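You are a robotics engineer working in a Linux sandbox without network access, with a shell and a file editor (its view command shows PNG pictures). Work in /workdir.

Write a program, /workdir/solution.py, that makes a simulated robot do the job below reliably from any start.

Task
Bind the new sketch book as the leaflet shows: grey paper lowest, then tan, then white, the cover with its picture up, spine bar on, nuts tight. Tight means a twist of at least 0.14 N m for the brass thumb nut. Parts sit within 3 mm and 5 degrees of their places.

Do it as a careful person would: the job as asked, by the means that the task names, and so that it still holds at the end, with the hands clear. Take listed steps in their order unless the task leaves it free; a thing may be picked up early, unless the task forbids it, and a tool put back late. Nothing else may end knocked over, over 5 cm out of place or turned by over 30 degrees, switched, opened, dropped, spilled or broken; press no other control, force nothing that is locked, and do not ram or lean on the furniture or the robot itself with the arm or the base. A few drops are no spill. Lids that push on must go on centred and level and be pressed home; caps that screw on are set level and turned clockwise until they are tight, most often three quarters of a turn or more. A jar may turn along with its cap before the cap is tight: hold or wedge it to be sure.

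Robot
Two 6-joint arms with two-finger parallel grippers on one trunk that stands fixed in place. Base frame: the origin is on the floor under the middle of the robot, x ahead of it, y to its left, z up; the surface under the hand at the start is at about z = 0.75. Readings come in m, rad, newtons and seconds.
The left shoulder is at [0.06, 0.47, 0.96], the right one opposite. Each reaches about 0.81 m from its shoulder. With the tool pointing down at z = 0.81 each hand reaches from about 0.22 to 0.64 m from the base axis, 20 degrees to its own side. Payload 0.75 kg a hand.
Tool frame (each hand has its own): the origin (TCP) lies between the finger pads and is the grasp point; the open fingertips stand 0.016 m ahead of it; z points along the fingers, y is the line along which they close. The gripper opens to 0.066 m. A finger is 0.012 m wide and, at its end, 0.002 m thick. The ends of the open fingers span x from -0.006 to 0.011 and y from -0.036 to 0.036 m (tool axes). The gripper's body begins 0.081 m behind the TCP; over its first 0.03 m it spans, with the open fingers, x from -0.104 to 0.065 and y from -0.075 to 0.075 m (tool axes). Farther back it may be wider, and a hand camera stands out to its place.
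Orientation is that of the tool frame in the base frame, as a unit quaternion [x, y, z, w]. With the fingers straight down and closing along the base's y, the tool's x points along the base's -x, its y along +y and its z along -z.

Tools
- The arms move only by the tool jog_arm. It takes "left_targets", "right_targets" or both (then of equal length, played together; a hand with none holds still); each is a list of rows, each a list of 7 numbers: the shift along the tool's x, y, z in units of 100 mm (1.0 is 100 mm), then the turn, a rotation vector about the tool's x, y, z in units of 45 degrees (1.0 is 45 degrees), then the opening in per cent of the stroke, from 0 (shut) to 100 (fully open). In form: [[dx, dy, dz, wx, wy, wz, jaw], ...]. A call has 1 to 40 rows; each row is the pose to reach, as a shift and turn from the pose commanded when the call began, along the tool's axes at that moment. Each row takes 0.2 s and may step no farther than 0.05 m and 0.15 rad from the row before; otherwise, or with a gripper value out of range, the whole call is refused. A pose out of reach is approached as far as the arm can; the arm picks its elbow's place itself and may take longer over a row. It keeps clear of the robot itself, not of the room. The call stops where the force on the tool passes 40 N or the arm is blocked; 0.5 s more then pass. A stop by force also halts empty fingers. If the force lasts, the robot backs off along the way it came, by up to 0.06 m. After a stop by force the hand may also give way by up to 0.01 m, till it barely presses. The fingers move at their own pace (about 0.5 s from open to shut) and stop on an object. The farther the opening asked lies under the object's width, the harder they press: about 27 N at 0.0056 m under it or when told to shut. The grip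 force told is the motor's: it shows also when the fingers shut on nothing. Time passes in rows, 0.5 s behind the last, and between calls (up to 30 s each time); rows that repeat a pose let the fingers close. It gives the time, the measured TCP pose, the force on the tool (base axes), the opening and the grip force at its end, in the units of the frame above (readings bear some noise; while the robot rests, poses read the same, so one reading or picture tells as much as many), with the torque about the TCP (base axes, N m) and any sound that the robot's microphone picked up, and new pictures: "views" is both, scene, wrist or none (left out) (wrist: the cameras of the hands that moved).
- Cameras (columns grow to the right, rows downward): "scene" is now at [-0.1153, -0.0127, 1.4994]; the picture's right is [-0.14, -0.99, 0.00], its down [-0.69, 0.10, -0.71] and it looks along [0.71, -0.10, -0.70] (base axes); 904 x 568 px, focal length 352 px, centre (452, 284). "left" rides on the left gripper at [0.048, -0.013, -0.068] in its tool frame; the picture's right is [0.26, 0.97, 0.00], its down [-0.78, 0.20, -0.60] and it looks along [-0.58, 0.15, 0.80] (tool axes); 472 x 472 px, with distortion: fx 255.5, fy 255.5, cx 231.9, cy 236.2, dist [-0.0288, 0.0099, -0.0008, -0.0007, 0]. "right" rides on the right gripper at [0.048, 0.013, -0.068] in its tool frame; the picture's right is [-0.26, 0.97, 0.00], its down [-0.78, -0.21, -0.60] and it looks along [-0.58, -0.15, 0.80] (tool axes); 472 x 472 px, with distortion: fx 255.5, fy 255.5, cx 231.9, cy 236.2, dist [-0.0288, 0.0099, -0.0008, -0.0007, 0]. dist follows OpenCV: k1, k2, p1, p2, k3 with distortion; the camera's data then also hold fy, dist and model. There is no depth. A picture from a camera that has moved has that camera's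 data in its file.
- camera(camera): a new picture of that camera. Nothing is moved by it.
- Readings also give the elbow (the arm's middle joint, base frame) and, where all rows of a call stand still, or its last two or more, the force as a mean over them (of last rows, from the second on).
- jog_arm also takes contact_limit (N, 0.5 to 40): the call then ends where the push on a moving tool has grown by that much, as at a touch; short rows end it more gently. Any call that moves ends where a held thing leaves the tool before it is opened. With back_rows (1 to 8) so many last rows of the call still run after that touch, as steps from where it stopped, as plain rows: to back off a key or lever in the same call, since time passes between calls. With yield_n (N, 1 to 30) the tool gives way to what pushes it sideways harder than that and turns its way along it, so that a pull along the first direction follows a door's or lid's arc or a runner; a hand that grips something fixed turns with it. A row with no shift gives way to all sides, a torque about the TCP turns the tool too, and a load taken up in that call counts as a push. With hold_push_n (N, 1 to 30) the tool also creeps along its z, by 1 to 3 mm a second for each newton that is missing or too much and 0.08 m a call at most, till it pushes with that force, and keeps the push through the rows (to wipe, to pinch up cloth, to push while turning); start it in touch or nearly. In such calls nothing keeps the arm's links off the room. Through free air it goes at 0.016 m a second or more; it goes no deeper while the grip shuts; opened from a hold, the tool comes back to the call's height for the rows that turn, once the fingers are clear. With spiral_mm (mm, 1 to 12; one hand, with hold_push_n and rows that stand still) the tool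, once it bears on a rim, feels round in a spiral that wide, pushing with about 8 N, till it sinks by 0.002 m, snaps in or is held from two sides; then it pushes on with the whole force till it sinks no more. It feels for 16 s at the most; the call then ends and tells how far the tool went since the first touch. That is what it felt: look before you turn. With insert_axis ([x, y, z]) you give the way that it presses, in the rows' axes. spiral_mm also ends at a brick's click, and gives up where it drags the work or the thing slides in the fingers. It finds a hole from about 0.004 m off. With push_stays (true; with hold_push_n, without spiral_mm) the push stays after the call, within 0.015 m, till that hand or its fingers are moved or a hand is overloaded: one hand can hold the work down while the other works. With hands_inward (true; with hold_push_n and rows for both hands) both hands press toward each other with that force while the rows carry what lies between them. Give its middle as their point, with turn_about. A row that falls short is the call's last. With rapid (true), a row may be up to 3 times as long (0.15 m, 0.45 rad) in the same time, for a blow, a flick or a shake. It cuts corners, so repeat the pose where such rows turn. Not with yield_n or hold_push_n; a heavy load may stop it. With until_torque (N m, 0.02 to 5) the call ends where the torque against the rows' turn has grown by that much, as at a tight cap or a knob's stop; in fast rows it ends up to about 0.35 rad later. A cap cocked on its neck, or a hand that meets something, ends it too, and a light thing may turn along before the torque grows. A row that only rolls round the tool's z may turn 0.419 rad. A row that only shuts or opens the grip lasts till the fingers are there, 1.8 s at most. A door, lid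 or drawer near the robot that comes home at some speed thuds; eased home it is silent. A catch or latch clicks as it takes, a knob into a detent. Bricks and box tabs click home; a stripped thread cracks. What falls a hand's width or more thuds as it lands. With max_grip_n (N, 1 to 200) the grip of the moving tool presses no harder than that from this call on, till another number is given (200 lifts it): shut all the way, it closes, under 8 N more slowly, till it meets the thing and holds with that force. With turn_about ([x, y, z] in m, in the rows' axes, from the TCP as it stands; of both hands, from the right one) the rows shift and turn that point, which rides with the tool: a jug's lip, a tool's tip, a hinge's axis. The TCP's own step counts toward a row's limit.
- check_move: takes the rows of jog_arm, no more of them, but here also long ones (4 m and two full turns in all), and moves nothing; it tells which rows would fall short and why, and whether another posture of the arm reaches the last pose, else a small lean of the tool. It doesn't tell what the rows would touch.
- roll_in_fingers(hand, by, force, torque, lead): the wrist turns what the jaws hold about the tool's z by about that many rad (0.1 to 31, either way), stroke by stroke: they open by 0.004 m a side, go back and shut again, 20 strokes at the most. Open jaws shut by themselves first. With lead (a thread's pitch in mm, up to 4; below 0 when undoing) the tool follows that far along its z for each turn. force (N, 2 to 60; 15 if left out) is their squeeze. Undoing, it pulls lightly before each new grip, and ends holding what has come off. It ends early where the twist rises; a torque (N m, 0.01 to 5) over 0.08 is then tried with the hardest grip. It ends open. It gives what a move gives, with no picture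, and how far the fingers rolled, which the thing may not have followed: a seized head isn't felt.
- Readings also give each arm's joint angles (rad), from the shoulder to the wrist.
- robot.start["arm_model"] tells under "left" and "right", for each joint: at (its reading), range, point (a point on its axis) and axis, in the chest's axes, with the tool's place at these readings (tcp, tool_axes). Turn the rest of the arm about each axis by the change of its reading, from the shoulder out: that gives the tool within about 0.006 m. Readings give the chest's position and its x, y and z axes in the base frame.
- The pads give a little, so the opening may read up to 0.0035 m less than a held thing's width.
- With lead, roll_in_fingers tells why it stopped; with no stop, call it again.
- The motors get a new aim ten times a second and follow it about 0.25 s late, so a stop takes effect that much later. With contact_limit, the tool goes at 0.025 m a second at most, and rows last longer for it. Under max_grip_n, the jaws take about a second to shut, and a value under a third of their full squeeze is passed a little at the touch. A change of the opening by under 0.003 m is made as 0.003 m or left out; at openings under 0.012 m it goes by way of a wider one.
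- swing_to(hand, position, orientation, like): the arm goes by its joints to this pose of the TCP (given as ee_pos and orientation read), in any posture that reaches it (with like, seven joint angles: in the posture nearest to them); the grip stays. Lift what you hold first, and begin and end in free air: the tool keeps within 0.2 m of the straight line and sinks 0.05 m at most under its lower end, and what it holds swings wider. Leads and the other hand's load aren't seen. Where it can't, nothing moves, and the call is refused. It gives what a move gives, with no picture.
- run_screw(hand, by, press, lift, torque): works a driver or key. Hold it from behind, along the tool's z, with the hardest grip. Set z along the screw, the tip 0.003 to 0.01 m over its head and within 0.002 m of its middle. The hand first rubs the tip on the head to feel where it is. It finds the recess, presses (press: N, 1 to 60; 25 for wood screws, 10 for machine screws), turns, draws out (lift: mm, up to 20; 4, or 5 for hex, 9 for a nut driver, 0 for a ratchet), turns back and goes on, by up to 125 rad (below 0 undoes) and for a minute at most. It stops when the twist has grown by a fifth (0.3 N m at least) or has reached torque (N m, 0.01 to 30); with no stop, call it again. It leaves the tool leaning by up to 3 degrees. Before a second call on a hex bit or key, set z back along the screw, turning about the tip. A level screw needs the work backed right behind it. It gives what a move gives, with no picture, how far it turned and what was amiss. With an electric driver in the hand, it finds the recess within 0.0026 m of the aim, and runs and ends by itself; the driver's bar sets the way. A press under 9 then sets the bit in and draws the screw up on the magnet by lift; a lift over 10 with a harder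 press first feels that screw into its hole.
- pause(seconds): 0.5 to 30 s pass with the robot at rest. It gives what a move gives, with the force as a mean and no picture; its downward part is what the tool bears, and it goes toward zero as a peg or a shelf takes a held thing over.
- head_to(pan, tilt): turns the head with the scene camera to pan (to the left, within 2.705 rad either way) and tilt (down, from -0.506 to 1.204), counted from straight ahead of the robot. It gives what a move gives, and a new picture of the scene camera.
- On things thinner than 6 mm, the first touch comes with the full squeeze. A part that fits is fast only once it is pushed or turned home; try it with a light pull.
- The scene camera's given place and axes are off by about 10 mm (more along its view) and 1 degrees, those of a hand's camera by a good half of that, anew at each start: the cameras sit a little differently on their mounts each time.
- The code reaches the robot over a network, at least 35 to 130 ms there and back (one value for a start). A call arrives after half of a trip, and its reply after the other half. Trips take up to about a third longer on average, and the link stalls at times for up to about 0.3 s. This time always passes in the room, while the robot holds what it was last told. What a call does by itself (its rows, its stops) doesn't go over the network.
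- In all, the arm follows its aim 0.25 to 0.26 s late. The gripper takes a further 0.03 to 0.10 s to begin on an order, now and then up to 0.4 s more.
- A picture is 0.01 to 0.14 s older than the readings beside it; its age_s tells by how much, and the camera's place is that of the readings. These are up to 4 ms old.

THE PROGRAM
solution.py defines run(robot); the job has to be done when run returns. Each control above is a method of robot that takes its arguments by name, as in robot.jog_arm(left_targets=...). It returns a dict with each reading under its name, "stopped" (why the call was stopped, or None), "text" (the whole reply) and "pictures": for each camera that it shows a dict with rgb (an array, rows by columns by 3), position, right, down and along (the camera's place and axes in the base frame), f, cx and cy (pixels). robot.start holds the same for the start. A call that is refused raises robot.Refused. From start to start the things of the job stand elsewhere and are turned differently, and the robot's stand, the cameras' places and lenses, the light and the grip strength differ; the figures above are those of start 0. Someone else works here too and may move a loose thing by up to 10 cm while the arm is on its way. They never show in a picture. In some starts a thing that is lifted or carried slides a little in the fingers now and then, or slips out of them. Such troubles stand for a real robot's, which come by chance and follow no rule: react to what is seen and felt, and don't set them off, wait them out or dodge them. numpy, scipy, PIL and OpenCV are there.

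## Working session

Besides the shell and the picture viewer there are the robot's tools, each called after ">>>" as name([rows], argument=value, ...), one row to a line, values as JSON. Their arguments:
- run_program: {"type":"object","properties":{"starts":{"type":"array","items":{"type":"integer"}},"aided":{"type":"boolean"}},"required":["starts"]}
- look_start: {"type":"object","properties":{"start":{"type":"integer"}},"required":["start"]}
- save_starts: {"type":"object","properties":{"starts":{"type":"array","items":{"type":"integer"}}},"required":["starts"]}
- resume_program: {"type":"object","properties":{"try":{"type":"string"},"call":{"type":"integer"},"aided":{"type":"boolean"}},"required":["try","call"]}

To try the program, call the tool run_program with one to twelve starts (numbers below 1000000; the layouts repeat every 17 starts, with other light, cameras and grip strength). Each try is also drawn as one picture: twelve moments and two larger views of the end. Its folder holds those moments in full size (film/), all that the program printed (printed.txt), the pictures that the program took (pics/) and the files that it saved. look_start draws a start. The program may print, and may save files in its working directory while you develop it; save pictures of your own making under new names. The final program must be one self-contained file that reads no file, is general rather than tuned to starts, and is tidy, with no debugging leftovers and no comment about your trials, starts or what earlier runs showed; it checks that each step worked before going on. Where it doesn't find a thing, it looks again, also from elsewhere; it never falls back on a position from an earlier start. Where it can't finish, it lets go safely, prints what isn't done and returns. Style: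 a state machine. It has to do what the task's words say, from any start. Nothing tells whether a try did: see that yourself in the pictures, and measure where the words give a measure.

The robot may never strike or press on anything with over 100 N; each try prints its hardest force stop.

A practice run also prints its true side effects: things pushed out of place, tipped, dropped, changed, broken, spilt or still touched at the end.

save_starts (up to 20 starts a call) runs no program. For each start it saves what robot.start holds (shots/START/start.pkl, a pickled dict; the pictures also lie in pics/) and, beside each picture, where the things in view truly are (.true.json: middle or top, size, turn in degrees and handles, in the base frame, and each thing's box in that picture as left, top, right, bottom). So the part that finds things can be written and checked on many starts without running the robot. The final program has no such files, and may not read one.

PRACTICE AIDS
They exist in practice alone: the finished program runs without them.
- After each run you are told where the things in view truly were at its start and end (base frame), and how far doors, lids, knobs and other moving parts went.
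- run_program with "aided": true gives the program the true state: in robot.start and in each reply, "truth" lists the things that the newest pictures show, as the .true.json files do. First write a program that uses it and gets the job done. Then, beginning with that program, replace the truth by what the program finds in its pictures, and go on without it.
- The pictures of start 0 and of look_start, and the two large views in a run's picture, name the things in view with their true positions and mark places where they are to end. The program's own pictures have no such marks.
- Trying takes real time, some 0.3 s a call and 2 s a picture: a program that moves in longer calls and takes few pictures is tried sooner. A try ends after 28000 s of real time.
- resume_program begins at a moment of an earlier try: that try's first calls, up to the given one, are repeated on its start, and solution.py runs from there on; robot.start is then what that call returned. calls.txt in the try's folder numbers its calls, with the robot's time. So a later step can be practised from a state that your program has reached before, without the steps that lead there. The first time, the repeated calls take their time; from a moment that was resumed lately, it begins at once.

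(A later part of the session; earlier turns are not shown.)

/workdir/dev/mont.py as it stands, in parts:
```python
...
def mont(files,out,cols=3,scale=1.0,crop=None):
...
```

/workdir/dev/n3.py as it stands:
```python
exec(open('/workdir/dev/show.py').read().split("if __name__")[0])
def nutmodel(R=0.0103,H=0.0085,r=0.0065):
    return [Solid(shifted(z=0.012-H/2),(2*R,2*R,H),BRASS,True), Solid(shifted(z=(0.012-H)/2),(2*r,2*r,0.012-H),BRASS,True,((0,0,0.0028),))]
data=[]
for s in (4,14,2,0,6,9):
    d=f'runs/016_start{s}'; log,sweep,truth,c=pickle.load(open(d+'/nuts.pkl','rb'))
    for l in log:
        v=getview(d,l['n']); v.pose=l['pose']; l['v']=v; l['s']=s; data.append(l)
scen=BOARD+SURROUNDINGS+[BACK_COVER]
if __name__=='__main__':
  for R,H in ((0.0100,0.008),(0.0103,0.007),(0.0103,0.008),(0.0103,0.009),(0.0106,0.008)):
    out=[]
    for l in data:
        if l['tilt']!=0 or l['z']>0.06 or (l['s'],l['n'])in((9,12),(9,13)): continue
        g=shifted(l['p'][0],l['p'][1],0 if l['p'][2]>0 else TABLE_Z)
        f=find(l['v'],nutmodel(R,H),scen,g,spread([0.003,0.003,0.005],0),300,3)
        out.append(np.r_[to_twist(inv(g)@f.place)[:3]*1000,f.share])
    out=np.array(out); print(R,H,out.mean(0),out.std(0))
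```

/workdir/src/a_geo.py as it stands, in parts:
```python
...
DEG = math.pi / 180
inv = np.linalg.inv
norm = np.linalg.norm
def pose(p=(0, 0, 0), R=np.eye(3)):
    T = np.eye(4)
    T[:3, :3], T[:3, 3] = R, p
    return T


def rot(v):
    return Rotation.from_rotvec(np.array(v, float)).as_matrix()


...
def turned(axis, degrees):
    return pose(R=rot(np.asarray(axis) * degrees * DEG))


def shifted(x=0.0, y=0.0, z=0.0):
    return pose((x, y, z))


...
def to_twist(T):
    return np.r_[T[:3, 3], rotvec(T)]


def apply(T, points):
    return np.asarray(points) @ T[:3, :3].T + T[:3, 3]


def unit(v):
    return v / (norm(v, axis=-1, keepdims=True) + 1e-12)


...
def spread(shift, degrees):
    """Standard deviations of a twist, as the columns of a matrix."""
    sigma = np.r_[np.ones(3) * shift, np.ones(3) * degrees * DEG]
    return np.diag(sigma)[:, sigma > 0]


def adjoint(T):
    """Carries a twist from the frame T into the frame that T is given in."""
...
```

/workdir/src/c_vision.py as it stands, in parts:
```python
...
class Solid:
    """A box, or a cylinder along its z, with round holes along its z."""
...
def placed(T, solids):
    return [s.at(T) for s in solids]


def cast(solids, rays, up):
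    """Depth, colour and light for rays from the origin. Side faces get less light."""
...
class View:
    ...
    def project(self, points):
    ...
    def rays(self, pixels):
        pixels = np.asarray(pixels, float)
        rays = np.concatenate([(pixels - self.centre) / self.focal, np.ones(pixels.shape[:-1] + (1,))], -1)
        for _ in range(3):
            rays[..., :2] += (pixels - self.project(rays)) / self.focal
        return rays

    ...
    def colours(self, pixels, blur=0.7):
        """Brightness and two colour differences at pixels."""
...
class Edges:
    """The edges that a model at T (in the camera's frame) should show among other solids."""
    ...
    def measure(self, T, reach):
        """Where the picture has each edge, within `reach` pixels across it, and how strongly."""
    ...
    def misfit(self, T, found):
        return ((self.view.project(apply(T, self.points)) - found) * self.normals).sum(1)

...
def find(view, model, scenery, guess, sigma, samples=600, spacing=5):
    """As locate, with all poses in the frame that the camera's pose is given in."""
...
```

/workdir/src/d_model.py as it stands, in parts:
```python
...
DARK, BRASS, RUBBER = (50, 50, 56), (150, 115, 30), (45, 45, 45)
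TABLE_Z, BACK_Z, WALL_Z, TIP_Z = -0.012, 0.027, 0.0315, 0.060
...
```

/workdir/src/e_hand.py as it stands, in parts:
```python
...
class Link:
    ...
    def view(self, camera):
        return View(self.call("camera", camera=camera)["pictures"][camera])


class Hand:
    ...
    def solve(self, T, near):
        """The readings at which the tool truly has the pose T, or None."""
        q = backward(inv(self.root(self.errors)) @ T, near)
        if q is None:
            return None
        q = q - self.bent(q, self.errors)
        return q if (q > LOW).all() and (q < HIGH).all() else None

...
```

```bash
cd /workdir; cat > dev/n4.py <<'E'
exec(open('/workdir/dev/n3.py').read().split("if __name__")[0]+open('/workdir/dev/n3.py').read().split("if __name__")[1].split("'__main__':")[0][:0])
E
python - <<'E'
src=open('/workdir/dev/n3.py').read().rsplit("if __name__",1)[0]
exec(src)
for R,H in ((0.0095,0.008),(0.0097,0.006),(0.0097,0.007),(0.0097,0.008),(0.0099,0.006),(0.0099,0.007),(0.0099,0.008),(0.0101,0.006)):
    out=[]
    for l in data:
        if l['tilt']!=0 or l['z']>0.06 or (l['s'],l['n'])in((9,12),(9,13)): continue
        g=shifted(l['p'][0],l['p'][1],0 if l['p'][2]>0 else TABLE_Z)
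        f=find(l['v'],nutmodel(R,H),scen,g,spread([0.003,0.003,0.005],0),300,3)
        e=Edges(l['v'],inv(l['v'].pose)@f.place,nutmodel(R,H),placed(inv(l['v'].pose),scen),3); fo,st=e.measure(inv(l['v'].pose)@f.place,2)
        out.append(np.r_[to_twist(inv(g)@f.place)[:3]*1000,f.share,np.abs(e.misfit(inv(l['v'].pose)@f.place,fo)).mean()])
    out=np.array(out); print(R,H,out.mean(0),out.std(0))
E
```

```text
0.0095 0.008 [  -0.7153    0.7961    2.0741    0.8107 1877.5873] [   0.4559    0.4133    0.7409    0.0468 2429.3726]
0.0097 0.006 [-1.0871  1.1127  2.3803  0.922   0.3821] [0.767  0.6302 0.9814 0.0447 0.2698]
0.0097 0.007 [ -0.6387   0.7141   1.3597   0.891  105.1171] [  0.517    0.4519   0.8902   0.0503 523.6772]
0.0097 0.008 [  -0.1463    0.2718    0.2012    0.824  2924.9792] [   0.3277    0.3389    0.805     0.0493 7058.0187]
0.0099 0.006 [ -0.5073   0.5718   0.458    0.922  621.2478] [   0.547     0.4972    1.0702    0.0447 3104.594 ]
0.0099 0.007 [ -0.0659   0.1799  -0.5377   0.8966 673.1031] [   0.3838    0.4162    0.9784    0.047  3363.7442]
0.0099 0.008 [   0.4132   -0.2641   -1.6757    0.8381 1389.589 ] [   0.402     0.4587    0.8727    0.053  2990.9098]
0.0101 0.006 [  0.0703   0.0295  -1.4507   0.9256 558.267 ] [   0.4212    0.5079    1.1639    0.045  2789.7012]
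```

```bash
cd /workdir; cat > dev/n4.py <<'E'
exec(open('/workdir/dev/n3.py').read().rsplit("if __name__",1)[0])
ims=[]
for l in data:
    if (l['s'],l['n']) not in((14,11),(14,12),(14,13),(4,12),(4,13),(4,18),(4,19),(2,15),(9,15)): continue
    v=l['v']; u=v.project(apply(inv(v.pose),l['p'])); x,y=np.rint(u).astype(int); r=32
    im=v.rgb[y-r:y+r,x-r:x+r,::-1]
    im=cv2.resize((255*(im/255.)**0.7).astype(np.uint8),None,fx=7,fy=7,interpolation=cv2.INTER_LANCZOS4)
    cv2.putText(im,'s%d v%d t%d  %.1f px/mm'%(l['s'],l['n'],l['tilt'],7*0.2555/apply(inv(v.pose),l['p'])[2]),(3,14),0,0.5,(255,0,255),1); ims.append(im)
mont(ims,'v/a.png',3)
E
python dev/n4.py
```

```text
(no output)
```

View /workdir/v/a.png

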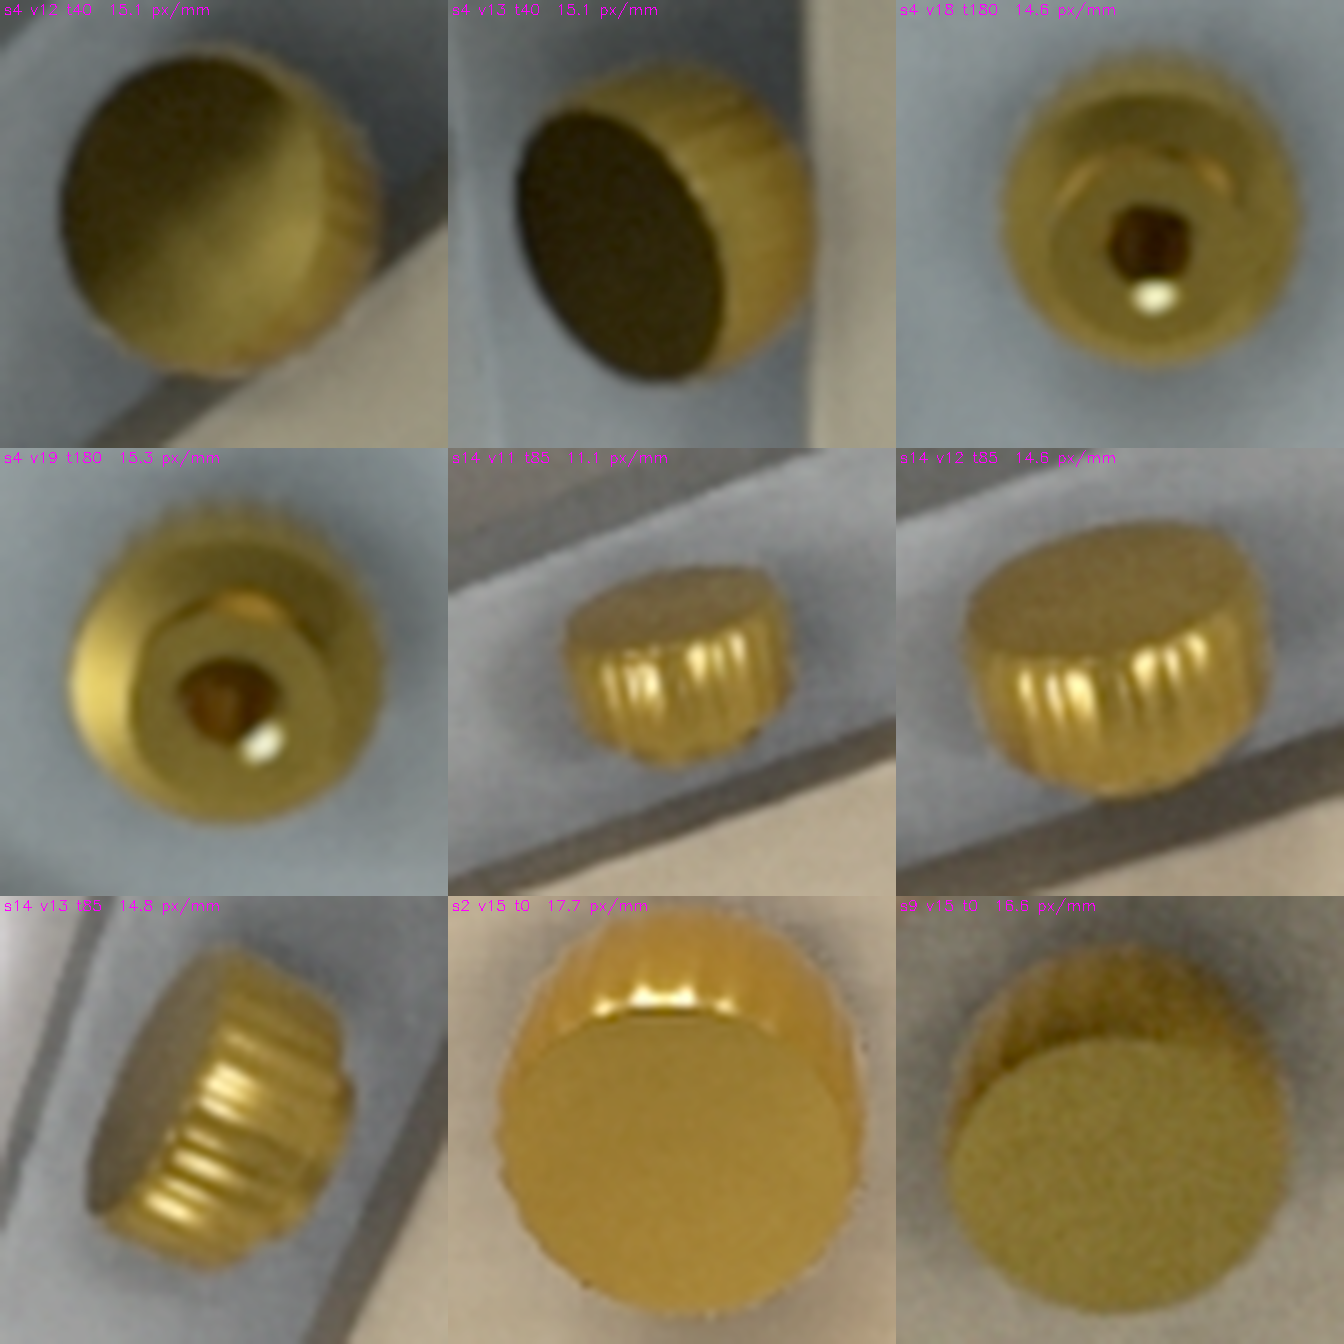

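```bash
cd /workdir; cat > dev/n5.py <<'E'
exec(open('/workdir/dev/n3.py').read().rsplit("if __name__",1)[0])
NUT=[Solid(shifted(z=0.0021),(0.0198,0.0198,0.0068),BRASS,True),Solid(shifted(z=-0.00365),(0.0128,0.0128,0.0047),BRASS,True)]
RESTS=((0,0.006),(40,0.009),(85,0.010),(180,0.006))
def brass_spots(view,scenery):
    rgb=cv2.GaussianBlur(view.rgb.astype(np.float32),(0,0),1)
    cue=(rgb[...,1]-rgb[...,2])/(rgb.sum(2)+15)
    m=((cue>0.16)&(view.mask==0)).astype(np.uint8)
    out=[]
    for contour in cv2.findContours(m,cv2.RETR_EXTERNAL,cv2.CHAIN_APPROX_NONE)[0]:
        if len(contour)<20: continue
        hull=view.rays(cv2.convexHull(contour)[:,0]); middle=unit(unit(hull).max(0)+unit(hull).min(0))
        depth,_,_=cast(placed(inv(view.pose),scenery),middle[None],Z)
        if not np.isfinite(depth[0]): continue
        R=rot(unit(np.cross(middle,Z))*math.acos(middle[2])); h=hull@R.T; h=h[:,:2]/h[:,2:]*(depth[0]-0.007)
        size=np.sort(cv2.minAreaRect(h.astype(np.float32)*1000)[1])
        out.append((apply(view.pose,middle*depth[0]),view.pose[:3,:3]@middle,size))
    return out
def hole(view,T):
    a=np.arange(0,6.28,0.5); ring=np.c_[np.cos(a),np.sin(a),0*a]
    b=[view.colours(view.project(apply(inv(view.pose)@T,ring*r-[0,0,0.006])))[:,0] for r in (0.001,0.005)]
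    return np.median(b[0])/np.percentile(b[1],30)
if __name__=='__main__':
  for l in data:
    v=l['v']; t0=time.time()
    sp=[s for s in brass_spots(v,scen) if s[2][0]>9]
    if not sp: print(l['s'],l['n'],'none'); continue
    p,ray,size=min(sp,key=lambda s:norm(s[0]-l['p']))
    sup=0 if l['p'][2]>0.003 else TABLE_Z
    res={}
    for tilt,h in RESTS:
        for az in (range(0,360,45) if tilt in(40,85) else (0,)):
            c=p+ray*(sup+h-p[2])/ray[2]
            g=shifted(*c)@turned(Z,az)@turned(Y,tilt)
            sig=adjoint(turned(Y,-tilt))@spread([0.002,0.002,0.0007],[0,0,25 if tilt in(40,85) else 0])
            f=find(v,NUT,scen,g,sig,0,3)
            if tilt not in res or f.merit>res[tilt][0].merit: res[tilt]=(f,math.atan2(f.place[1,2],f.place[0,2])/DEG)
    print(l['s'],l['n'],'t',l['tilt'],size.round(0),len(sp),' '.join('%d:%.2f'%(t,f.merit)+('(%4d)'%a if t in(40,85) else '') for t,(f,a) in res.items()),'hole %.2f'%hole(v,res[180][0].place),((res[l['tilt']][0].place[:3,3]-l['p'])*1000).round(1),'%.1fs'%(time.time()-t0))
E
python dev/n5.py
```

```text
4 11 t 40 [19. 19.] 1 0:0.84 40:0.93( 163) 85:0.59( 134) 180:0.75 hole 1.79 [-0.2  0.3 -0.4] 0.4s
4 12 t 40 [20. 20.] 1 0:0.79 40:0.90(-160) 85:0.59( 129) 180:0.54 hole 1.75 [-0.4  0.9  0.1] 0.6s
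4 13 t 40 [18. 20.] 1 0:0.79 40:0.94( 168) 85:0.49( 129) 180:0.62 hole 1.01 [ 0.2  0.2 -0.5] 0.5s
4 14 t 0 [18. 19.] 1 0:0.84 40:0.89(-109) 85:0.61( 141) 180:0.96 hole 1.01 [-2.1 -2.4 -0.6] 0.4s
4 15 t 0 [19. 19.] 1 0:0.94 40:0.78(-104) 85:0.61( 138) 180:0.87 hole 1.04 [-0.2  0.7 -0.6] 0.7s
4 16 t 0 [19. 19.] 1 0:0.96 40:0.79( 116) 85:0.58(  92) 180:0.89 hole 1.00 [-0.2  0.9 -0.7] 0.5s
4 17 t 180 [18. 18.] 2 0:0.73 40:0.85(-108) 85:0.55(-179) 180:0.96 hole 0.37 [ 1.   2.2 -0.3] 0.4s
4 18 t 180 [19. 19.] 2 0:0.95 40:0.75(  93) 85:0.55( 173) 180:0.95 hole 0.29 [-0.5  2.2  0.6] 0.6s
4 19 t 180 [19. 19.] 2 0:0.73 40:0.72(  44) 85:0.53( 132) 180:0.95 hole 0.54 [ 0.1 -0.   0.4] 0.6s
14 11 t 85 [13. 19.] 3 0:0.63 40:0.77(  -7) 85:0.84( 170) 180:0.54 hole 1.11 [-0.3  0.3  0. ] 0.6s
14 12 t 85 [18. 20.] 3 0:0.58 40:0.64(-156) 85:0.82( 170) 180:0.42 hole 0.98 [-0.6  0.3  0.6] 0.5s
14 13 t 85 [13. 20.] 2 0:0.49 40:0.60( 109) 85:0.83( 169) 180:0.41 hole 1.62 [-0.3  0.4  0.4] 0.5s
14 14 t 0 [20. 20.] 1 0:0.89 40:0.94(-170) 85:0.64(-179) 180:0.82 hole 1.00 [ 0.2 -0.4 -0.9] 0.5s
14 15 t 0 [21. 21.] 1 0:0.92 40:0.89( 177) 85:0.63(-178) 180:0.45 hole 1.03 [ 0.1 -0.2 -0.3] 0.5s
14 16 t 0 [20. 20.] 1 0:0.93 40:0.90( 130) 85:0.62( 133) 180:0.64 hole 1.03 [ 0.1  0.4 -0.6] 0.5s
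14 17 t 0 [19. 20.] 1 0:0.91 40:0.97(-112) 85:0.68(-179) 180:0.83 hole 0.99 [ 0.7  0.4 -1.2] 0.5s
14 18 t 0 [20. 20.] 1 0:0.91 40:0.95(-168) 85:0.62( 176) 180:0.65 hole 1.04 [ 0.3  0.3 -0.7] 0.5s
14 19 t 0 [20. 20.] 1 0:0.89 40:0.93( 118) 85:0.61( 134) 180:0.69 hole 1.02 [ 0.6  0.4 -0.7] 0.5s
2 11 t 180 [19. 19.] 1 0:0.95 40:0.85(  94) 85:0.60(-144) 180:0.95 hole 0.33 [1.7 1.7 0.1] 0.4s
2 12 t 180 [19. 19.] 1 0:0.93 40:0.80(-162) 85:0.58(-138) 180:0.85 hole 0.26 [14.8  6.7  1. ] 0.4s
2 13 t 180 [ 9. 19.] 2 0:0.58 40:0.65( 178) 85:0.50( -15) 180:0.44 hole 1.05 [59.6 21.6  0.5] 0.5s
2 14 t 0 [20. 20.] 1 0:0.92 40:0.91(-174) 85:0.63( 177) 180:0.68 hole 1.05 [-0.1  0.4 -0.7] 0.5s
2 15 t 0 [21. 21.] 1 0:0.92 40:0.97( 170) 85:0.61( 136) 180:0.41 hole 1.04 [-0.8  0.9 -0.3] 0.5s
2 16 t 0 [21. 21.] 1 0:0.92 40:0.96( 140) 85:0.58( 174) 180:0.41 hole 1.04 [-0.5  1.1 -0.2] 0.5s
2 17 t 0 [20. 20.] 2 0:0.84 40:0.95( 103) 85:0.59( 134) 180:0.71 hole 1.03 [-0.1  0.1 -0.8] 0.5s
2 18 t 0 [20. 20.] 2 0:0.80 40:0.92( 150) 85:0.59( 178) 180:0.55 hole 1.03 [-0.2  0.1 -0.6] 0.5s
2 19 t 0 [20. 21.] 1 0:0.87 40:0.90( 130) 85:0.63(  89) 180:0.54 hole 1.33 [-0.2  0.1 -0.6] 0.5s
0 11 t 0 [19. 20.] 1 0:0.89 40:0.95(-144) 85:0.60( 175) 180:0.75 hole 1.01 [ 0.1  0.2 -1. ] 0.4s
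0 12 t 0 [20. 20.] 1 0:0.88 40:0.87(-135) 85:0.55( 174) 180:0.70 hole 1.02 [-0.   0.3 -1.4] 0.5s
0 13 t 0 [20. 20.] 2 0:0.86 40:0.86( 178) 85:0.60( 134) 180:0.79 hole 1.05 [ 0.6 -0.1 -1.6] 0.5s
0 14 t 0 [20. 20.] 1 0:0.90 40:0.96( 107) 85:0.57( 129) 180:0.75 hole 1.06 [ 0.3 -0.3 -0.9] 0.5s
0 15 t 0 [20. 21.] 1 0:0.79 40:0.90(-176) 85:0.57( 176) 180:0.53 hole 1.13 [ 0.3 -0.4 -0.8] 0.5s
0 16 t 0 [21. 21.] 1 0:0.91 40:0.94(  93) 85:0.58( 136) 180:0.74 hole 1.31 [ 0.1 -0.3 -0.8] 0.5s
0 17 t 0 [19. 19.] 3 0:0.90 40:0.84(-133) 85:0.58( 178) 180:0.89 hole 1.02 [-1.5 -0.1 -1.5] 0.5s
0 18 t 0 [19. 20.] 3 0:0.95 40:0.85(  97) 85:0.59(-179) 180:0.81 hole 1.05 [-0.2  0.3 -1.8] 0.5s
0 19 t 0 [20. 20.] 2 0:0.91 40:0.75(  68) 85:0.52( 130) 180:0.83 hole 1.22 [ 0.1 -0.1 -1.7] 0.5s
6 11 t 0 [20. 21.] 2 0:0.95 40:0.95(-169) 85:0.63( 133) 180:0.84 hole 1.10 [ 0.1  0.  -1.3] 0.4s
6 12 t 0 [20. 21.] 1 0:0.96 40:0.83( 160) 85:0.61( 169) 180:0.79 hole 1.06 [-0.1  0.  -1.1] 0.5s
6 13 t 0 [17. 21.] 1 0:0.78 40:0.73(  83) 85:0.53(-127) 180:0.63 hole 1.29 [-0.5 -0.4 -0.9] 0.5s
6 14 t 0 [20. 20.] 2 0:0.91 40:0.96(-143) 85:0.60( 176) 180:0.79 hole 1.04 [ 0.2  0.2 -1.2] 0.5s
6 15 t 0 [20. 20.] 1 0:0.86 40:0.90( 138) 85:0.64( 136) 180:0.78 hole 1.03 [ 0.1  0.2 -1. ] 0.5s
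6 16 t 0 [19. 21.] 2 0:0.87 40:0.83(  73) 85:0.54(  87) 180:0.65 hole 1.29 [ 0.1  0.2 -1. ] 0.5s
6 17 t 0 [19. 19.] 1 0:0.96 40:0.93(-105) 85:0.60( 138) 180:0.90 hole 1.01 [-0.5  0.5 -0.4] 0.4s
6 18 t 0 [19. 19.] 1 0:0.93 40:0.82( 104) 85:0.60( 178) 180:0.83 hole 1.05 [-0.7  0.7 -0.6] 0.5s
6 19 t 0 [19. 19.] 2 0:0.97 40:0.75(-169) 85:0.57( 134) 180:0.87 hole 1.10 [-0.4  0.5 -0.8] 0.4s
9 11 t 0 [19. 19.] 1 0:0.90 40:0.93(-157) 85:0.58( 142) 180:0.88 hole 1.02 [ 0.4 -0.1 -1.1] 0.4s
9 12 t 0 [20. 20.] 1 0:0.83 40:0.95(-177) 85:0.61(-175) 180:0.69 hole 1.04 [-8.3 -2.4 -1. ] 0.4s
9 13 t 0 [14. 21.] 2 0:0.87 40:0.99(  36) 85:0.77(-143) 180:0.75 hole 1.02 [-93.7 -26.7  -1. ] 0.4s
9 14 t 0 [20. 20.] 1 0:0.92 40:0.86( 168) 85:0.66( 137) 180:0.84 hole 1.02 [ 0.1  0.  -1.1] 0.4s
9 15 t 0 [20. 21.] 1 0:0.92 40:0.98( 143) 85:0.62( 135) 180:0.44 hole 1.01 [-0.5 -0.1  0.1] 0.5s
9 16 t 0 [21. 21.] 1 0:0.93 40:0.93( 112) 85:0.60( 134) 180:0.43 hole 1.01 [-0.1  0.3 -0.2] 0.5s
9 17 t 0 [20. 20.] 1 0:0.88 40:0.97(-161) 85:0.61( 130) 180:0.80 hole 1.06 [-0.2 -0.2 -1. ] 0.4s
9 18 t 0 [20. 21.] 1 0:0.89 40:0.96( 160) 85:0.59( 100) 180:0.65 hole 1.06 [-0.2 -0.2 -0.8] 0.5s
9 19 t 0 [21. 21.] 1 0:0.88 40:0.96(  75) 85:0.61(  85) 180:0.52 hole 1.19 [-0.2 -0.1 -0.6] 0.5s
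```

```bash
cd /workdir; cat > dev/n6.py <<'E'
exec(open('/workdir/dev/n3.py').read().rsplit("if __name__",1)[0])
RESTS={0:0.006,40:0.009,85:0.010,180:0.006}
AROUND=np.c_[np.cos(np.arange(64)*math.pi/32),np.sin(np.arange(64)*math.pi/32)]
def skin(profile): return np.vstack([np.c_[AROUND*r,np.full(64,z)] for r,z in profile])/1000
def blobs(view):
    rgb=cv2.GaussianBlur(view.rgb.astype(np.float32),(0,0),1)
    cue=(rgb[...,1]-rgb[...,2])/(rgb.sum(2)+15)
    m=((cue>0.16)&(view.mask==0)).astype(np.uint8)
    return [c[:,0].astype(float) for c in cv2.findContours(m,cv2.RETR_EXTERNAL,cv2.CHAIN_APPROX_NONE)[0] if len(c)>40]
def rim(view,contour):
    middle=(contour.max(0)+contour.min(0))/2
    support=((contour-middle)@AROUND.T).max(0)
    radius=(support/np.maximum(AROUND@AROUND.T,1e-3)).min(1)
    r=radius[:,None]+np.arange(-2,4.6,0.25)
    blue=cv2.remap(cv2.GaussianBlur(view.rgb[...,2].astype(np.float32),(0,0),0.7),(middle+r[...,None]*AROUND[:,None]).astype(np.float32),None,cv2.INTER_CUBIC)
    slope=blue[:,4:]-blue[:,:-4]
    w=np.maximum(slope-0.7*slope.max(1,keepdims=True),0)+1e-9
    return middle+((r[:,2:-2]*w).sum(1)/w.sum(1))[:,None]*AROUND
def match(view,points,T,S):
    for _ in range(4):
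        seen=apply(inv(view.pose)@T,S); pix=view.project(seen)
        d=points@AROUND.T-(pix@AROUND.T).max(0); n=AROUND[d.argmax(1)]; d=d.max(1)
        J=np.stack([(view.project(apply(inv(view.pose),T[:3,3]+1e-3*a))-view.project(apply(inv(view.pose),T[:3,3])))/1e-3 for a in (X,Y)],1)
        A=np.c_[n@J,np.ones(len(n))]; w=1/(1+(d/(3,1,.7,.7)[_])**2)
        s=np.linalg.solve(A.T@(A*w[:,None])+np.diag([1e-6,1e-6,20]),A.T@(w*d)); T=shifted(*s[:2])@T
    e=d-A@s
    return T,np.mean(np.log1p((e/0.5)**2)),s[2]
def poses(l,S):
    v=l['v']; u=v.project(apply(inv(v.pose),l['p'])); c=min(blobs(v),key=lambda c:norm(c.mean(0)-u)); pts=rim(v,c); l['pts']=pts
    ray=v.pose[:3,:3]@v.rays(pts.mean(0)); sup=0 if l['p'][2]>0.003 else TABLE_Z; out={}
    for tilt,h in RESTS.items():
        for az in (range(0,360,10) if tilt in(40,85) else (0,)):
            p=v.pose[:3,3]+ray*(sup+h-v.pose[2,3])/ray[2]
            out[tilt,az]=match(v,pts,shifted(*p)@turned(Z,az)@turned(Y,tilt),S)
    return out
if __name__=='__main__':
  S=skin([(9.4,6),(10.0,4.5),(10.0,-0.5),(9.4,-2),(6.4,-6)])
  for i in range(0,len(data),3):
    if (data[i]['s'],data[i]['n']) in((2,11),(9,11)): continue
    t0=time.time(); R=[poses(l,S) for l in data[i:i+3]]; l=data[i]
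    for pair in ((0,2),(1,2)):
        tot={k:sum(R[j][k][1] for j in pair) for k in R[0]}
        best={t:min((k for k in tot if k[0]==t),key=tot.get) for t in RESTS}
        print(l['s'],l['n'],'t%3d'%l['tilt'],pair,'  '.join('%d/%3d: %.2f d%.1f'%(*k,tot[k],norm(R[pair[0]][k][0][:2,3]-R[pair[1]][k][0][:2,3])*1000) for k in best.values()),'grow %.2f'%R[1][best[l['tilt']]][2],'%.1fs'%(time.time()-t0))
E
python dev/n6.py
```

```text
4 11 t 40 (0, 2) 0/  0: 1.90 d0.6  40/170: 1.63 d0.5  85/ 80: 3.55 d0.7  180/  0: 2.19 d1.5 grow -0.07 0.3s
4 11 t 40 (1, 2) 0/  0: 2.01 d0.2  40/170: 1.64 d0.6  85/ 90: 3.82 d0.6  180/  0: 2.50 d1.4 grow -0.07 0.3s
4 14 t  0 (0, 2) 0/  0: 0.45 d3.7  40/150: 0.74 d4.5  85/120: 3.51 d4.2  180/  0: 0.79 d2.4 grow -0.05 0.3s
4 14 t  0 (1, 2) 0/  0: 0.46 d0.2  40/150: 0.75 d1.1  85/170: 3.67 d0.8  180/  0: 1.03 d1.3 grow -0.05 0.3s
4 17 t180 (0, 2) 0/  0: 0.81 d1.4  40/140: 1.17 d0.9  85/150: 3.33 d1.0  180/  0: 0.81 d2.6 grow 0.21 0.3s
4 17 t180 (1, 2) 0/  0: 1.01 d1.6  40/150: 1.55 d1.6  85/150: 3.47 d1.5  180/  0: 1.11 d2.4 grow 0.21 0.3s
14 11 t 85 (0, 2) 0/  0: 4.44 d1.0  40/ 10: 3.80 d0.5  85/170: 2.71 d0.2  180/  0: 4.37 d2.0 grow 0.04 0.3s
14 11 t 85 (1, 2) 0/  0: 4.33 d1.4  40/ 10: 3.96 d0.6  85/170: 3.00 d0.7  180/  0: 4.49 d2.7 grow 0.04 0.3s
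14 14 t  0 (0, 2) 0/  0: 0.76 d0.5  40/140: 0.61 d1.5  85/150: 3.14 d1.4  180/  0: 1.66 d1.3 grow 0.15 0.2s
14 14 t  0 (1, 2) 0/  0: 0.97 d0.6  40/140: 0.74 d1.2  85/150: 3.18 d1.0  180/  0: 2.28 d1.8 grow 0.15 0.2s
14 17 t  0 (0, 2) 0/  0: 0.52 d0.3  40/160: 0.58 d0.6  85/130: 3.37 d0.3  180/  0: 1.15 d1.8 grow 0.14 0.2s
14 17 t  0 (1, 2) 0/  0: 0.73 d0.2  40/160: 0.71 d1.0  85/140: 3.41 d0.9  180/  0: 1.76 d1.7 grow 0.14 0.2s
2 14 t  0 (0, 2) 0/  0: 0.93 d0.4  40/150: 0.71 d1.5  85/160: 3.52 d1.2  180/  0: 2.31 d1.2 grow 0.21 0.2s
2 14 t  0 (1, 2) 0/  0: 1.20 d0.2  40/150: 0.86 d1.2  85/330: 3.26 d0.7  180/  0: 3.30 d1.2 grow 0.21 0.2s
2 17 t  0 (0, 2) 0/  0: 0.70 d0.4  40/ 80: 0.67 d0.3  85/110: 3.77 d0.0  180/  0: 1.61 d1.6 grow 0.13 0.3s
2 17 t  0 (1, 2) 0/  0: 0.80 d0.4  40/ 80: 0.76 d0.3  85/110: 4.12 d0.3  180/  0: 2.14 d1.6 grow 0.13 0.3s
0 11 t  0 (0, 2) 0/  0: 0.69 d0.3  40/140: 0.82 d0.6  85/130: 3.89 d0.4  180/  0: 1.16 d1.3 grow 0.00 0.3s
0 11 t  0 (1, 2) 0/  0: 0.66 d0.6  40/150: 0.85 d0.9  85/110: 4.16 d0.9  180/  0: 1.44 d1.6 grow 0.00 0.3s
0 14 t  0 (0, 2) 0/  0: 2.25 d0.5  40/130: 1.99 d0.7  85/120: 4.63 d0.2  180/  0: 2.60 d1.1 grow 0.04 0.2s
0 14 t  0 (1, 2) 0/  0: 2.29 d0.6  40/130: 2.12 d0.3  85/160: 4.77 d0.5  180/  0: 2.70 d1.6 grow 0.04 0.2s
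0 17 t  0 (0, 2) 0/  0: 1.19 d1.4  40/130: 1.21 d1.7  85/140: 4.23 d1.5  180/  0: 1.60 d1.6 grow -0.15 0.2s
0 17 t  0 (1, 2) 0/  0: 1.25 d0.5  40/ 90: 1.36 d0.6  85/160: 4.27 d0.4  180/  0: 1.80 d1.4 grow -0.15 0.2s
6 11 t  0 (0, 2) 0/  0: 2.28 d0.4  40/110: 1.94 d0.3  85/260: 3.85 d1.0  180/  0: 2.71 d1.4 grow 0.09 0.2s
6 11 t  0 (1, 2) 0/  0: 2.33 d0.5  40/110: 2.15 d0.6  85/280: 4.07 d0.6  180/  0: 3.05 d1.8 grow 0.09 0.2s
6 14 t  0 (0, 2) 0/  0: 1.54 d0.4  40/220: 1.23 d1.0  85/270: 3.96 d0.8  180/  0: 1.92 d0.7 grow 0.11 0.2s
6 14 t  0 (1, 2) 0/  0: 1.64 d0.3  40/210: 1.42 d1.1  85/270: 4.35 d0.9  180/  0: 2.45 d1.0 grow 0.11 0.2s
6 17 t  0 (0, 2) 0/  0: 0.46 d0.3  40/150: 0.73 d1.1  85/120: 3.58 d0.6  180/  0: 0.90 d1.3 grow 0.00 0.2s
6 17 t  0 (1, 2) 0/  0: 0.50 d0.2  40/150: 0.83 d1.0  85/120: 3.70 d0.8  180/  0: 1.25 d1.5 grow 0.00 0.2s
9 14 t  0 (0, 2) 0/  0: 1.34 d0.5  40/100: 1.09 d0.6  85/150: 3.12 d0.5  180/  0: 2.55 d1.8 grow 0.20 0.2s
9 14 t  0 (1, 2) 0/  0: 1.78 d0.2  40/130: 1.52 d1.2  85/150: 3.07 d0.9  180/  0: 3.53 d1.7 grow 0.20 0.2s
9 17 t  0 (0, 2) 0/  0: 1.39 d0.2  40/120: 1.23 d0.7  85/120: 3.86 d0.4  180/  0: 2.07 d1.3 grow 0.04 0.3s
9 17 t  0 (1, 2) 0/  0: 1.89 d0.3  40/ 80: 1.77 d0.5  85/120: 4.08 d0.4  180/  0: 2.77 d1.5 grow 0.04 0.3s
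```

```bash
cd /workdir; cat > dev/n7.py <<'E'
exec(open('/workdir/dev/n6.py').read().rsplit("if __name__",1)[0])
S=skin([(9.4,6),(10.0,4.5),(10.0,-0.5),(9.4,-2),(6.4,-6)])
ims=[]
for l in data:
    if (l['s'],l['n']) not in((14,11),(14,12),(14,13),(4,12),(4,13),(4,19),(2,15),(9,15),(0,16),(6,13),(9,19),(14,15)): continue
    R=poses(l,S); k=min((k for k in R if k[0]==l['tilt']),key=lambda k:R[k][1]); T=R[k][0]
    v=l['v']; u=v.project(apply(inv(v.pose),l['p'])); x,y=np.rint(u).astype(int); r=32; s=6
    im=v.rgb[y-r:y+r,x-r:x+r,::-1]
    im=cv2.resize((255*(im/255.)**0.7).astype(np.uint8),None,fx=s,fy=s,interpolation=cv2.INTER_LANCZOS4)
    f=lambda p:((p-[x-r,y-r]+0.5)*s).astype(np.int32)
    cv2.polylines(im,[cv2.convexHull(f(v.project(apply(inv(v.pose)@T,S))))],True,(0,255,0),1)
    for p in f(l['pts']): cv2.circle(im,tuple(map(int,p)),2,(0,0,255),-1)
    cv2.putText(im,'s%d v%d %s %.2f'%(l['s'],l['n'],k,R[k][1]),(3,14),0,0.5,(255,0,255),1); ims.append(im)
mont(ims,'v/a.png',4)
E
python dev/n7.py
```

```text
(no output)
```

View /workdir/v/a.png

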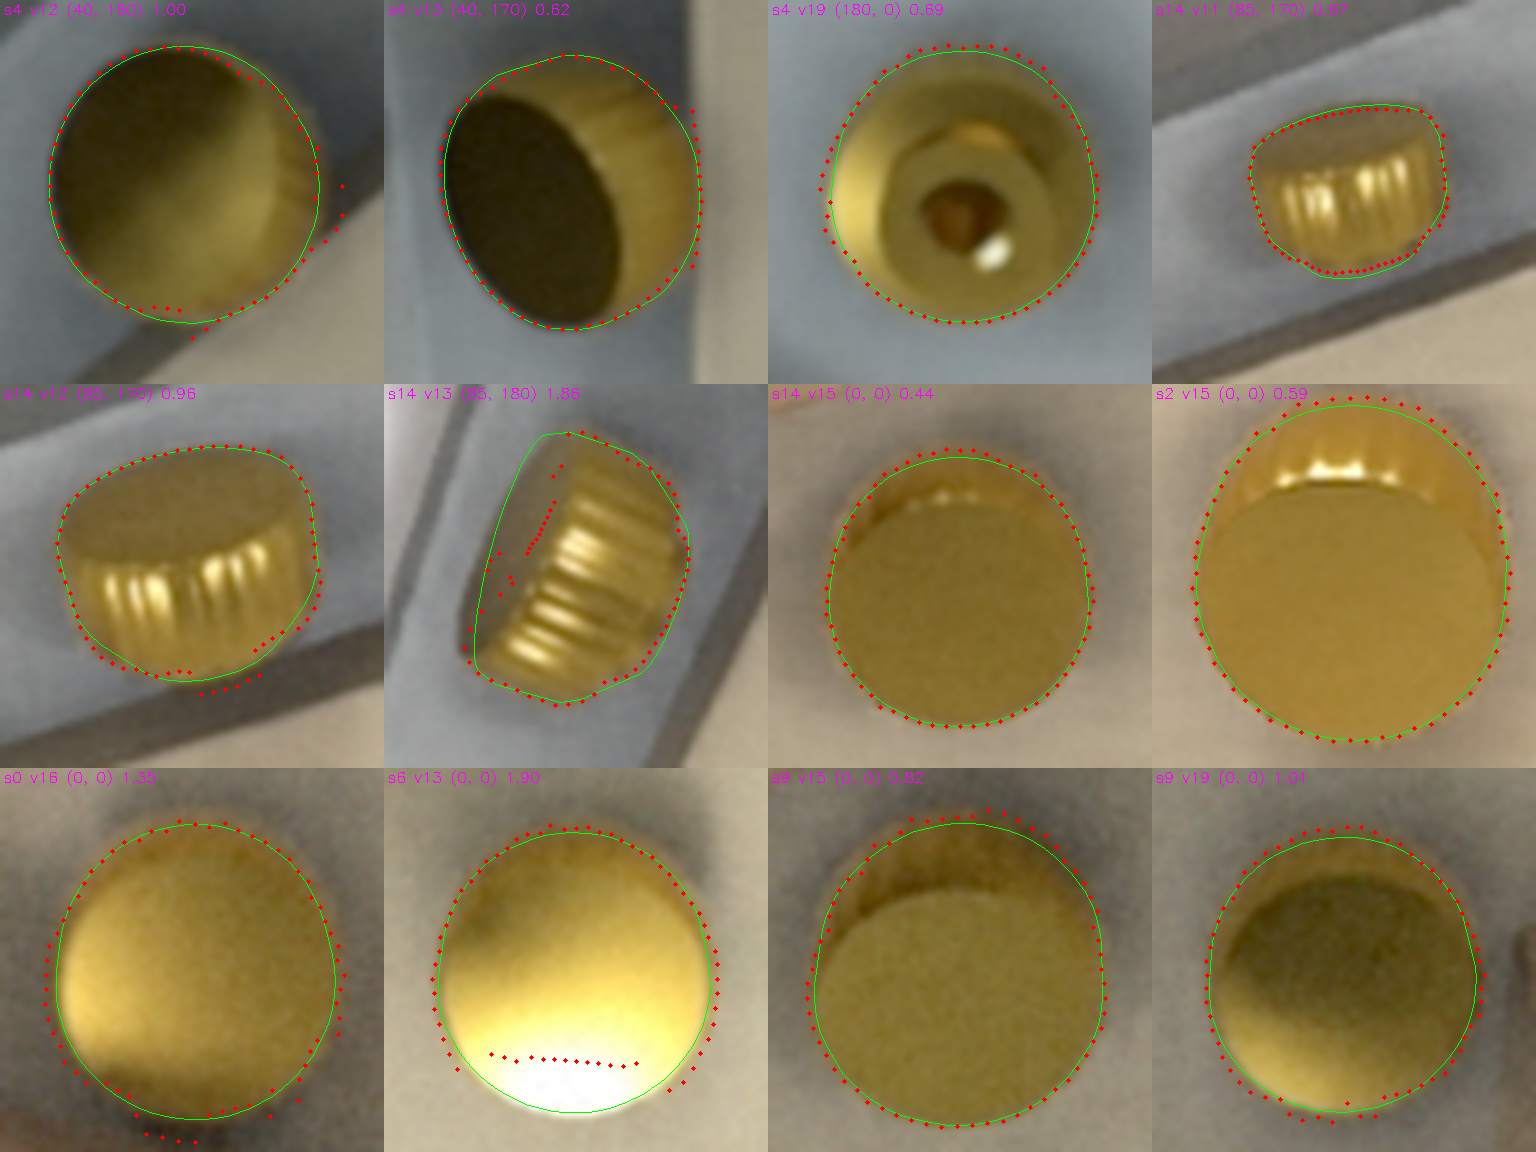

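```bash
cd /workdir; cat > dev/n8.py <<'E'
exec(open('/workdir/dev/n6.py').read().rsplit("if __name__",1)[0])
NUT=[Solid(shifted(z=0.0021),(0.0198,0.0198,0.0076),BRASS,True,((0,0,0.0094),)),Solid(shifted(z=-0.00385),(0.0128,0.0128,0.0043),BRASS,True,((0,0,0.0028),))]
def poses(l):
    v=l['v']; u=v.project(apply(inv(v.pose),l['p'])); c=min(blobs(v),key=lambda c:norm(c.mean(0)-u))
    ray=v.pose[:3,:3]@v.rays((c.max(0)+c.min(0))/2); sup=0 if l['p'][2]>0.003 else TABLE_Z; out={}
    for tilt,h in RESTS.items():
        for az in (range(0,360,30) if tilt in(40,85) else (0,)):
            p=v.pose[:3,3]+ray*(sup+h-v.pose[2,3])/ray[2]
            sig=adjoint(turned(Y,-tilt))@spread([0.002,0.002,0.0007],[0,0,10 if tilt in(40,85) else 0])
            f=find(v,NUT,scen,shifted(*p)@turned(Z,az)@turned(Y,tilt),sig,0,3)
            out[tilt,az]=(f.place,f.merit)
    return out
if __name__=='__main__':
  for i in range(0,len(data),3):
    if (data[i]['s'],data[i]['n']) in((2,11),(9,11)): continue
    t0=time.time(); R=[poses(l) for l in data[i:i+3]]; l=data[i]
    for pair in ((0,2),(1,2)):
        tot={k:sum(R[j][k][1] for j in pair)/2 for k in R[0]}
        best={t:max((k for k in tot if k[0]==t),key=tot.get) for t in RESTS}
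        print(l['s'],l['n'],'t%3d'%l['tilt'],pair,'  '.join('%d/%3d: %.2f d%.1f'%(*k,tot[k],norm(R[pair[0]][k][0][:2,3]-R[pair[1]][k][0][:2,3])*1000) for k in best.values()),((R[2][best[l['tilt']]][0][:3,3]-l['p'])*1000).round(1),'%.1fs'%(time.time()-t0))
E
python dev/n8.py
```

```text
4 11 t 40 (0, 2) 0/  0: 0.60 d0.9  40/180: 0.82 d0.3  85/150: 0.38 d0.6  180/  0: 0.48 d1.4 [0.  0.5 0. ] 2.7s
4 11 t 40 (1, 2) 0/  0: 0.57 d0.4  40/210: 0.74 d0.6  85/150: 0.35 d0.8  180/  0: 0.43 d0.8 [0.  0.6 0. ] 2.7s
4 14 t  0 (0, 2) 0/  0: 0.66 d3.6  40/ 60: 0.61 d4.4  85/300: 0.33 d3.6  180/  0: 0.57 d2.7 [-0.1  0.9 -0.3] 2.4s
4 14 t  0 (1, 2) 0/  0: 0.66 d0.1  40/240: 0.58 d0.8  85/  0: 0.28 d1.6  180/  0: 0.52 d0.8 [-0.1  0.9 -0.3] 2.4s
4 17 t180 (0, 2) 0/  0: 0.61 d1.3  40/ 90: 0.58 d1.5  85/120: 0.39 d0.7  180/  0: 0.65 d2.5 [ 0.2 -0.1  0.4] 2.4s
4 17 t180 (1, 2) 0/  0: 0.59 d1.5  40/ 90: 0.54 d1.3  85/120: 0.39 d1.7  180/  0: 0.65 d2.3 [ 0.2 -0.1  0.4] 2.4s
14 11 t 85 (0, 2) 0/  0: 0.49 d1.1  40/  0: 0.54 d0.5  85/180: 0.83 d0.1  180/  0: 0.42 d1.7 [-0.1  0.2 -0.1] 2.8s
14 11 t 85 (1, 2) 0/  0: 0.48 d0.9  40/ 60: 0.48 d1.3  85/180: 0.80 d0.3  180/  0: 0.40 d1.4 [-0.1  0.2 -0.1] 2.8s
14 14 t  0 (0, 2) 0/  0: 0.75 d0.7  40/150: 0.66 d0.9  85/180: 0.35 d1.7  180/  0: 0.50 d0.8 [ 0.2  0.2 -0.9] 2.5s
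14 14 t  0 (1, 2) 0/  0: 0.75 d0.6  40/150: 0.60 d0.8  85/120: 0.30 d1.5  180/  0: 0.42 d1.0 [ 0.2  0.2 -0.9] 2.5s
14 17 t  0 (0, 2) 0/  0: 0.78 d0.2  40/150: 0.68 d0.4  85/  0: 0.30 d1.4  180/  0: 0.54 d1.1 [ 0.7  0.2 -0.8] 2.5s
14 17 t  0 (1, 2) 0/  0: 0.77 d0.2  40/150: 0.62 d0.6  85/180: 0.36 d2.1  180/  0: 0.51 d0.9 [ 0.7  0.2 -0.8] 2.5s
2 14 t  0 (0, 2) 0/  0: 0.83 d0.5  40/150: 0.61 d1.2  85/330: 0.32 d1.9  180/  0: 0.46 d0.6 [-0.2  0.8 -0.7] 2.5s
2 14 t  0 (1, 2) 0/  0: 0.81 d0.3  40/150: 0.59 d0.7  85/330: 0.35 d1.2  180/  0: 0.40 d0.6 [-0.2  0.8 -0.7] 2.5s
2 17 t  0 (0, 2) 0/  0: 0.83 d0.2  40/ 90: 0.68 d0.4  85/120: 0.36 d1.5  180/  0: 0.55 d0.9 [-0.1 -0.  -0.7] 2.6s
2 17 t  0 (1, 2) 0/  0: 0.83 d0.1  40/ 90: 0.62 d0.4  85/120: 0.36 d1.2  180/  0: 0.51 d0.8 [-0.1 -0.  -0.7] 2.6s
0 11 t  0 (0, 2) 0/  0: 0.68 d0.5  40/ 60: 0.65 d0.7  85/180: 0.27 d0.7  180/  0: 0.48 d0.8 [ 0.6 -0.1 -1.2] 2.6s
0 11 t  0 (1, 2) 0/  0: 0.67 d0.7  40/ 60: 0.60 d0.9  85/330: 0.27 d1.2  180/  0: 0.45 d1.1 [ 0.6 -0.1 -1.2] 2.6s
0 14 t  0 (0, 2) 0/  0: 0.70 d0.2  40/ 90: 0.68 d0.3  85/300: 0.23 d1.3  180/  0: 0.44 d0.9 [ 0.1 -0.3 -0.8] 2.6s
0 14 t  0 (1, 2) 0/  0: 0.66 d0.3  40/120: 0.61 d0.4  85/150: 0.22 d0.5  180/  0: 0.39 d1.1 [ 0.1 -0.3 -0.8] 2.6s
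0 17 t  0 (0, 2) 0/  0: 0.70 d1.6  40/ 30: 0.59 d2.0  85/330: 0.29 d1.9  180/  0: 0.51 d1.1 [ 0.1  0.  -1.2] 2.8s
0 17 t  0 (1, 2) 0/  0: 0.67 d0.4  40/ 60: 0.55 d0.1  85/330: 0.27 d1.8  180/  0: 0.45 d1.0 [ 0.1  0.  -1.2] 2.8s
6 11 t  0 (0, 2) 0/  0: 0.77 d0.6  40/ 90: 0.64 d0.3  85/270: 0.35 d0.8  180/  0: 0.48 d2.2 [-0.4 -0.4 -0.3] 2.8s
6 11 t  0 (1, 2) 0/  0: 0.79 d0.5  40/150: 0.57 d0.3  85/180: 0.35 d3.7  180/  0: 0.42 d2.2 [-0.4 -0.4 -0.3] 2.8s
6 14 t  0 (0, 2) 0/  0: 0.74 d0.4  40/ 60: 0.67 d0.4  85/270: 0.32 d3.6  180/  0: 0.52 d1.1 [ 0.   0.2 -0.6] 2.5s
6 14 t  0 (1, 2) 0/  0: 0.74 d0.2  40/ 60: 0.62 d0.2  85/300: 0.27 d1.6  180/  0: 0.47 d1.0 [ 0.   0.2 -0.6] 2.5s
6 17 t  0 (0, 2) 0/  0: 0.69 d0.1  40/ 60: 0.63 d1.0  85/330: 0.27 d1.0  180/  0: 0.54 d0.9 [-0.4  0.6 -0.4] 2.3s
6 17 t  0 (1, 2) 0/  0: 0.67 d0.3  40/ 60: 0.58 d0.9  85/330: 0.27 d1.1  180/  0: 0.47 d0.9 [-0.4  0.6 -0.4] 2.3s
9 14 t  0 (0, 2) 0/  0: 0.78 d0.2  40/150: 0.61 d0.4  85/300: 0.37 d1.5  180/  0: 0.49 d1.0 [ 0.   0.1 -0.5] 2.4s
9 14 t  0 (1, 2) 0/  0: 0.77 d0.4  40/180: 0.62 d1.0  85/120: 0.39 d1.4  180/  0: 0.43 d0.7 [ 0.   0.1 -0.5] 2.4s
9 17 t  0 (0, 2) 0/  0: 0.74 d0.1  40/180: 0.69 d0.2  85/120: 0.38 d2.8  180/  0: 0.49 d0.8 [-0.2 -0.2 -0.7] 2.4s
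9 17 t  0 (1, 2) 0/  0: 0.74 d0.1  40/180: 0.62 d0.7  85/120: 0.36 d2.2  180/  0: 0.46 d0.9 [-0.2 -0.2 -0.7] 2.4s
```

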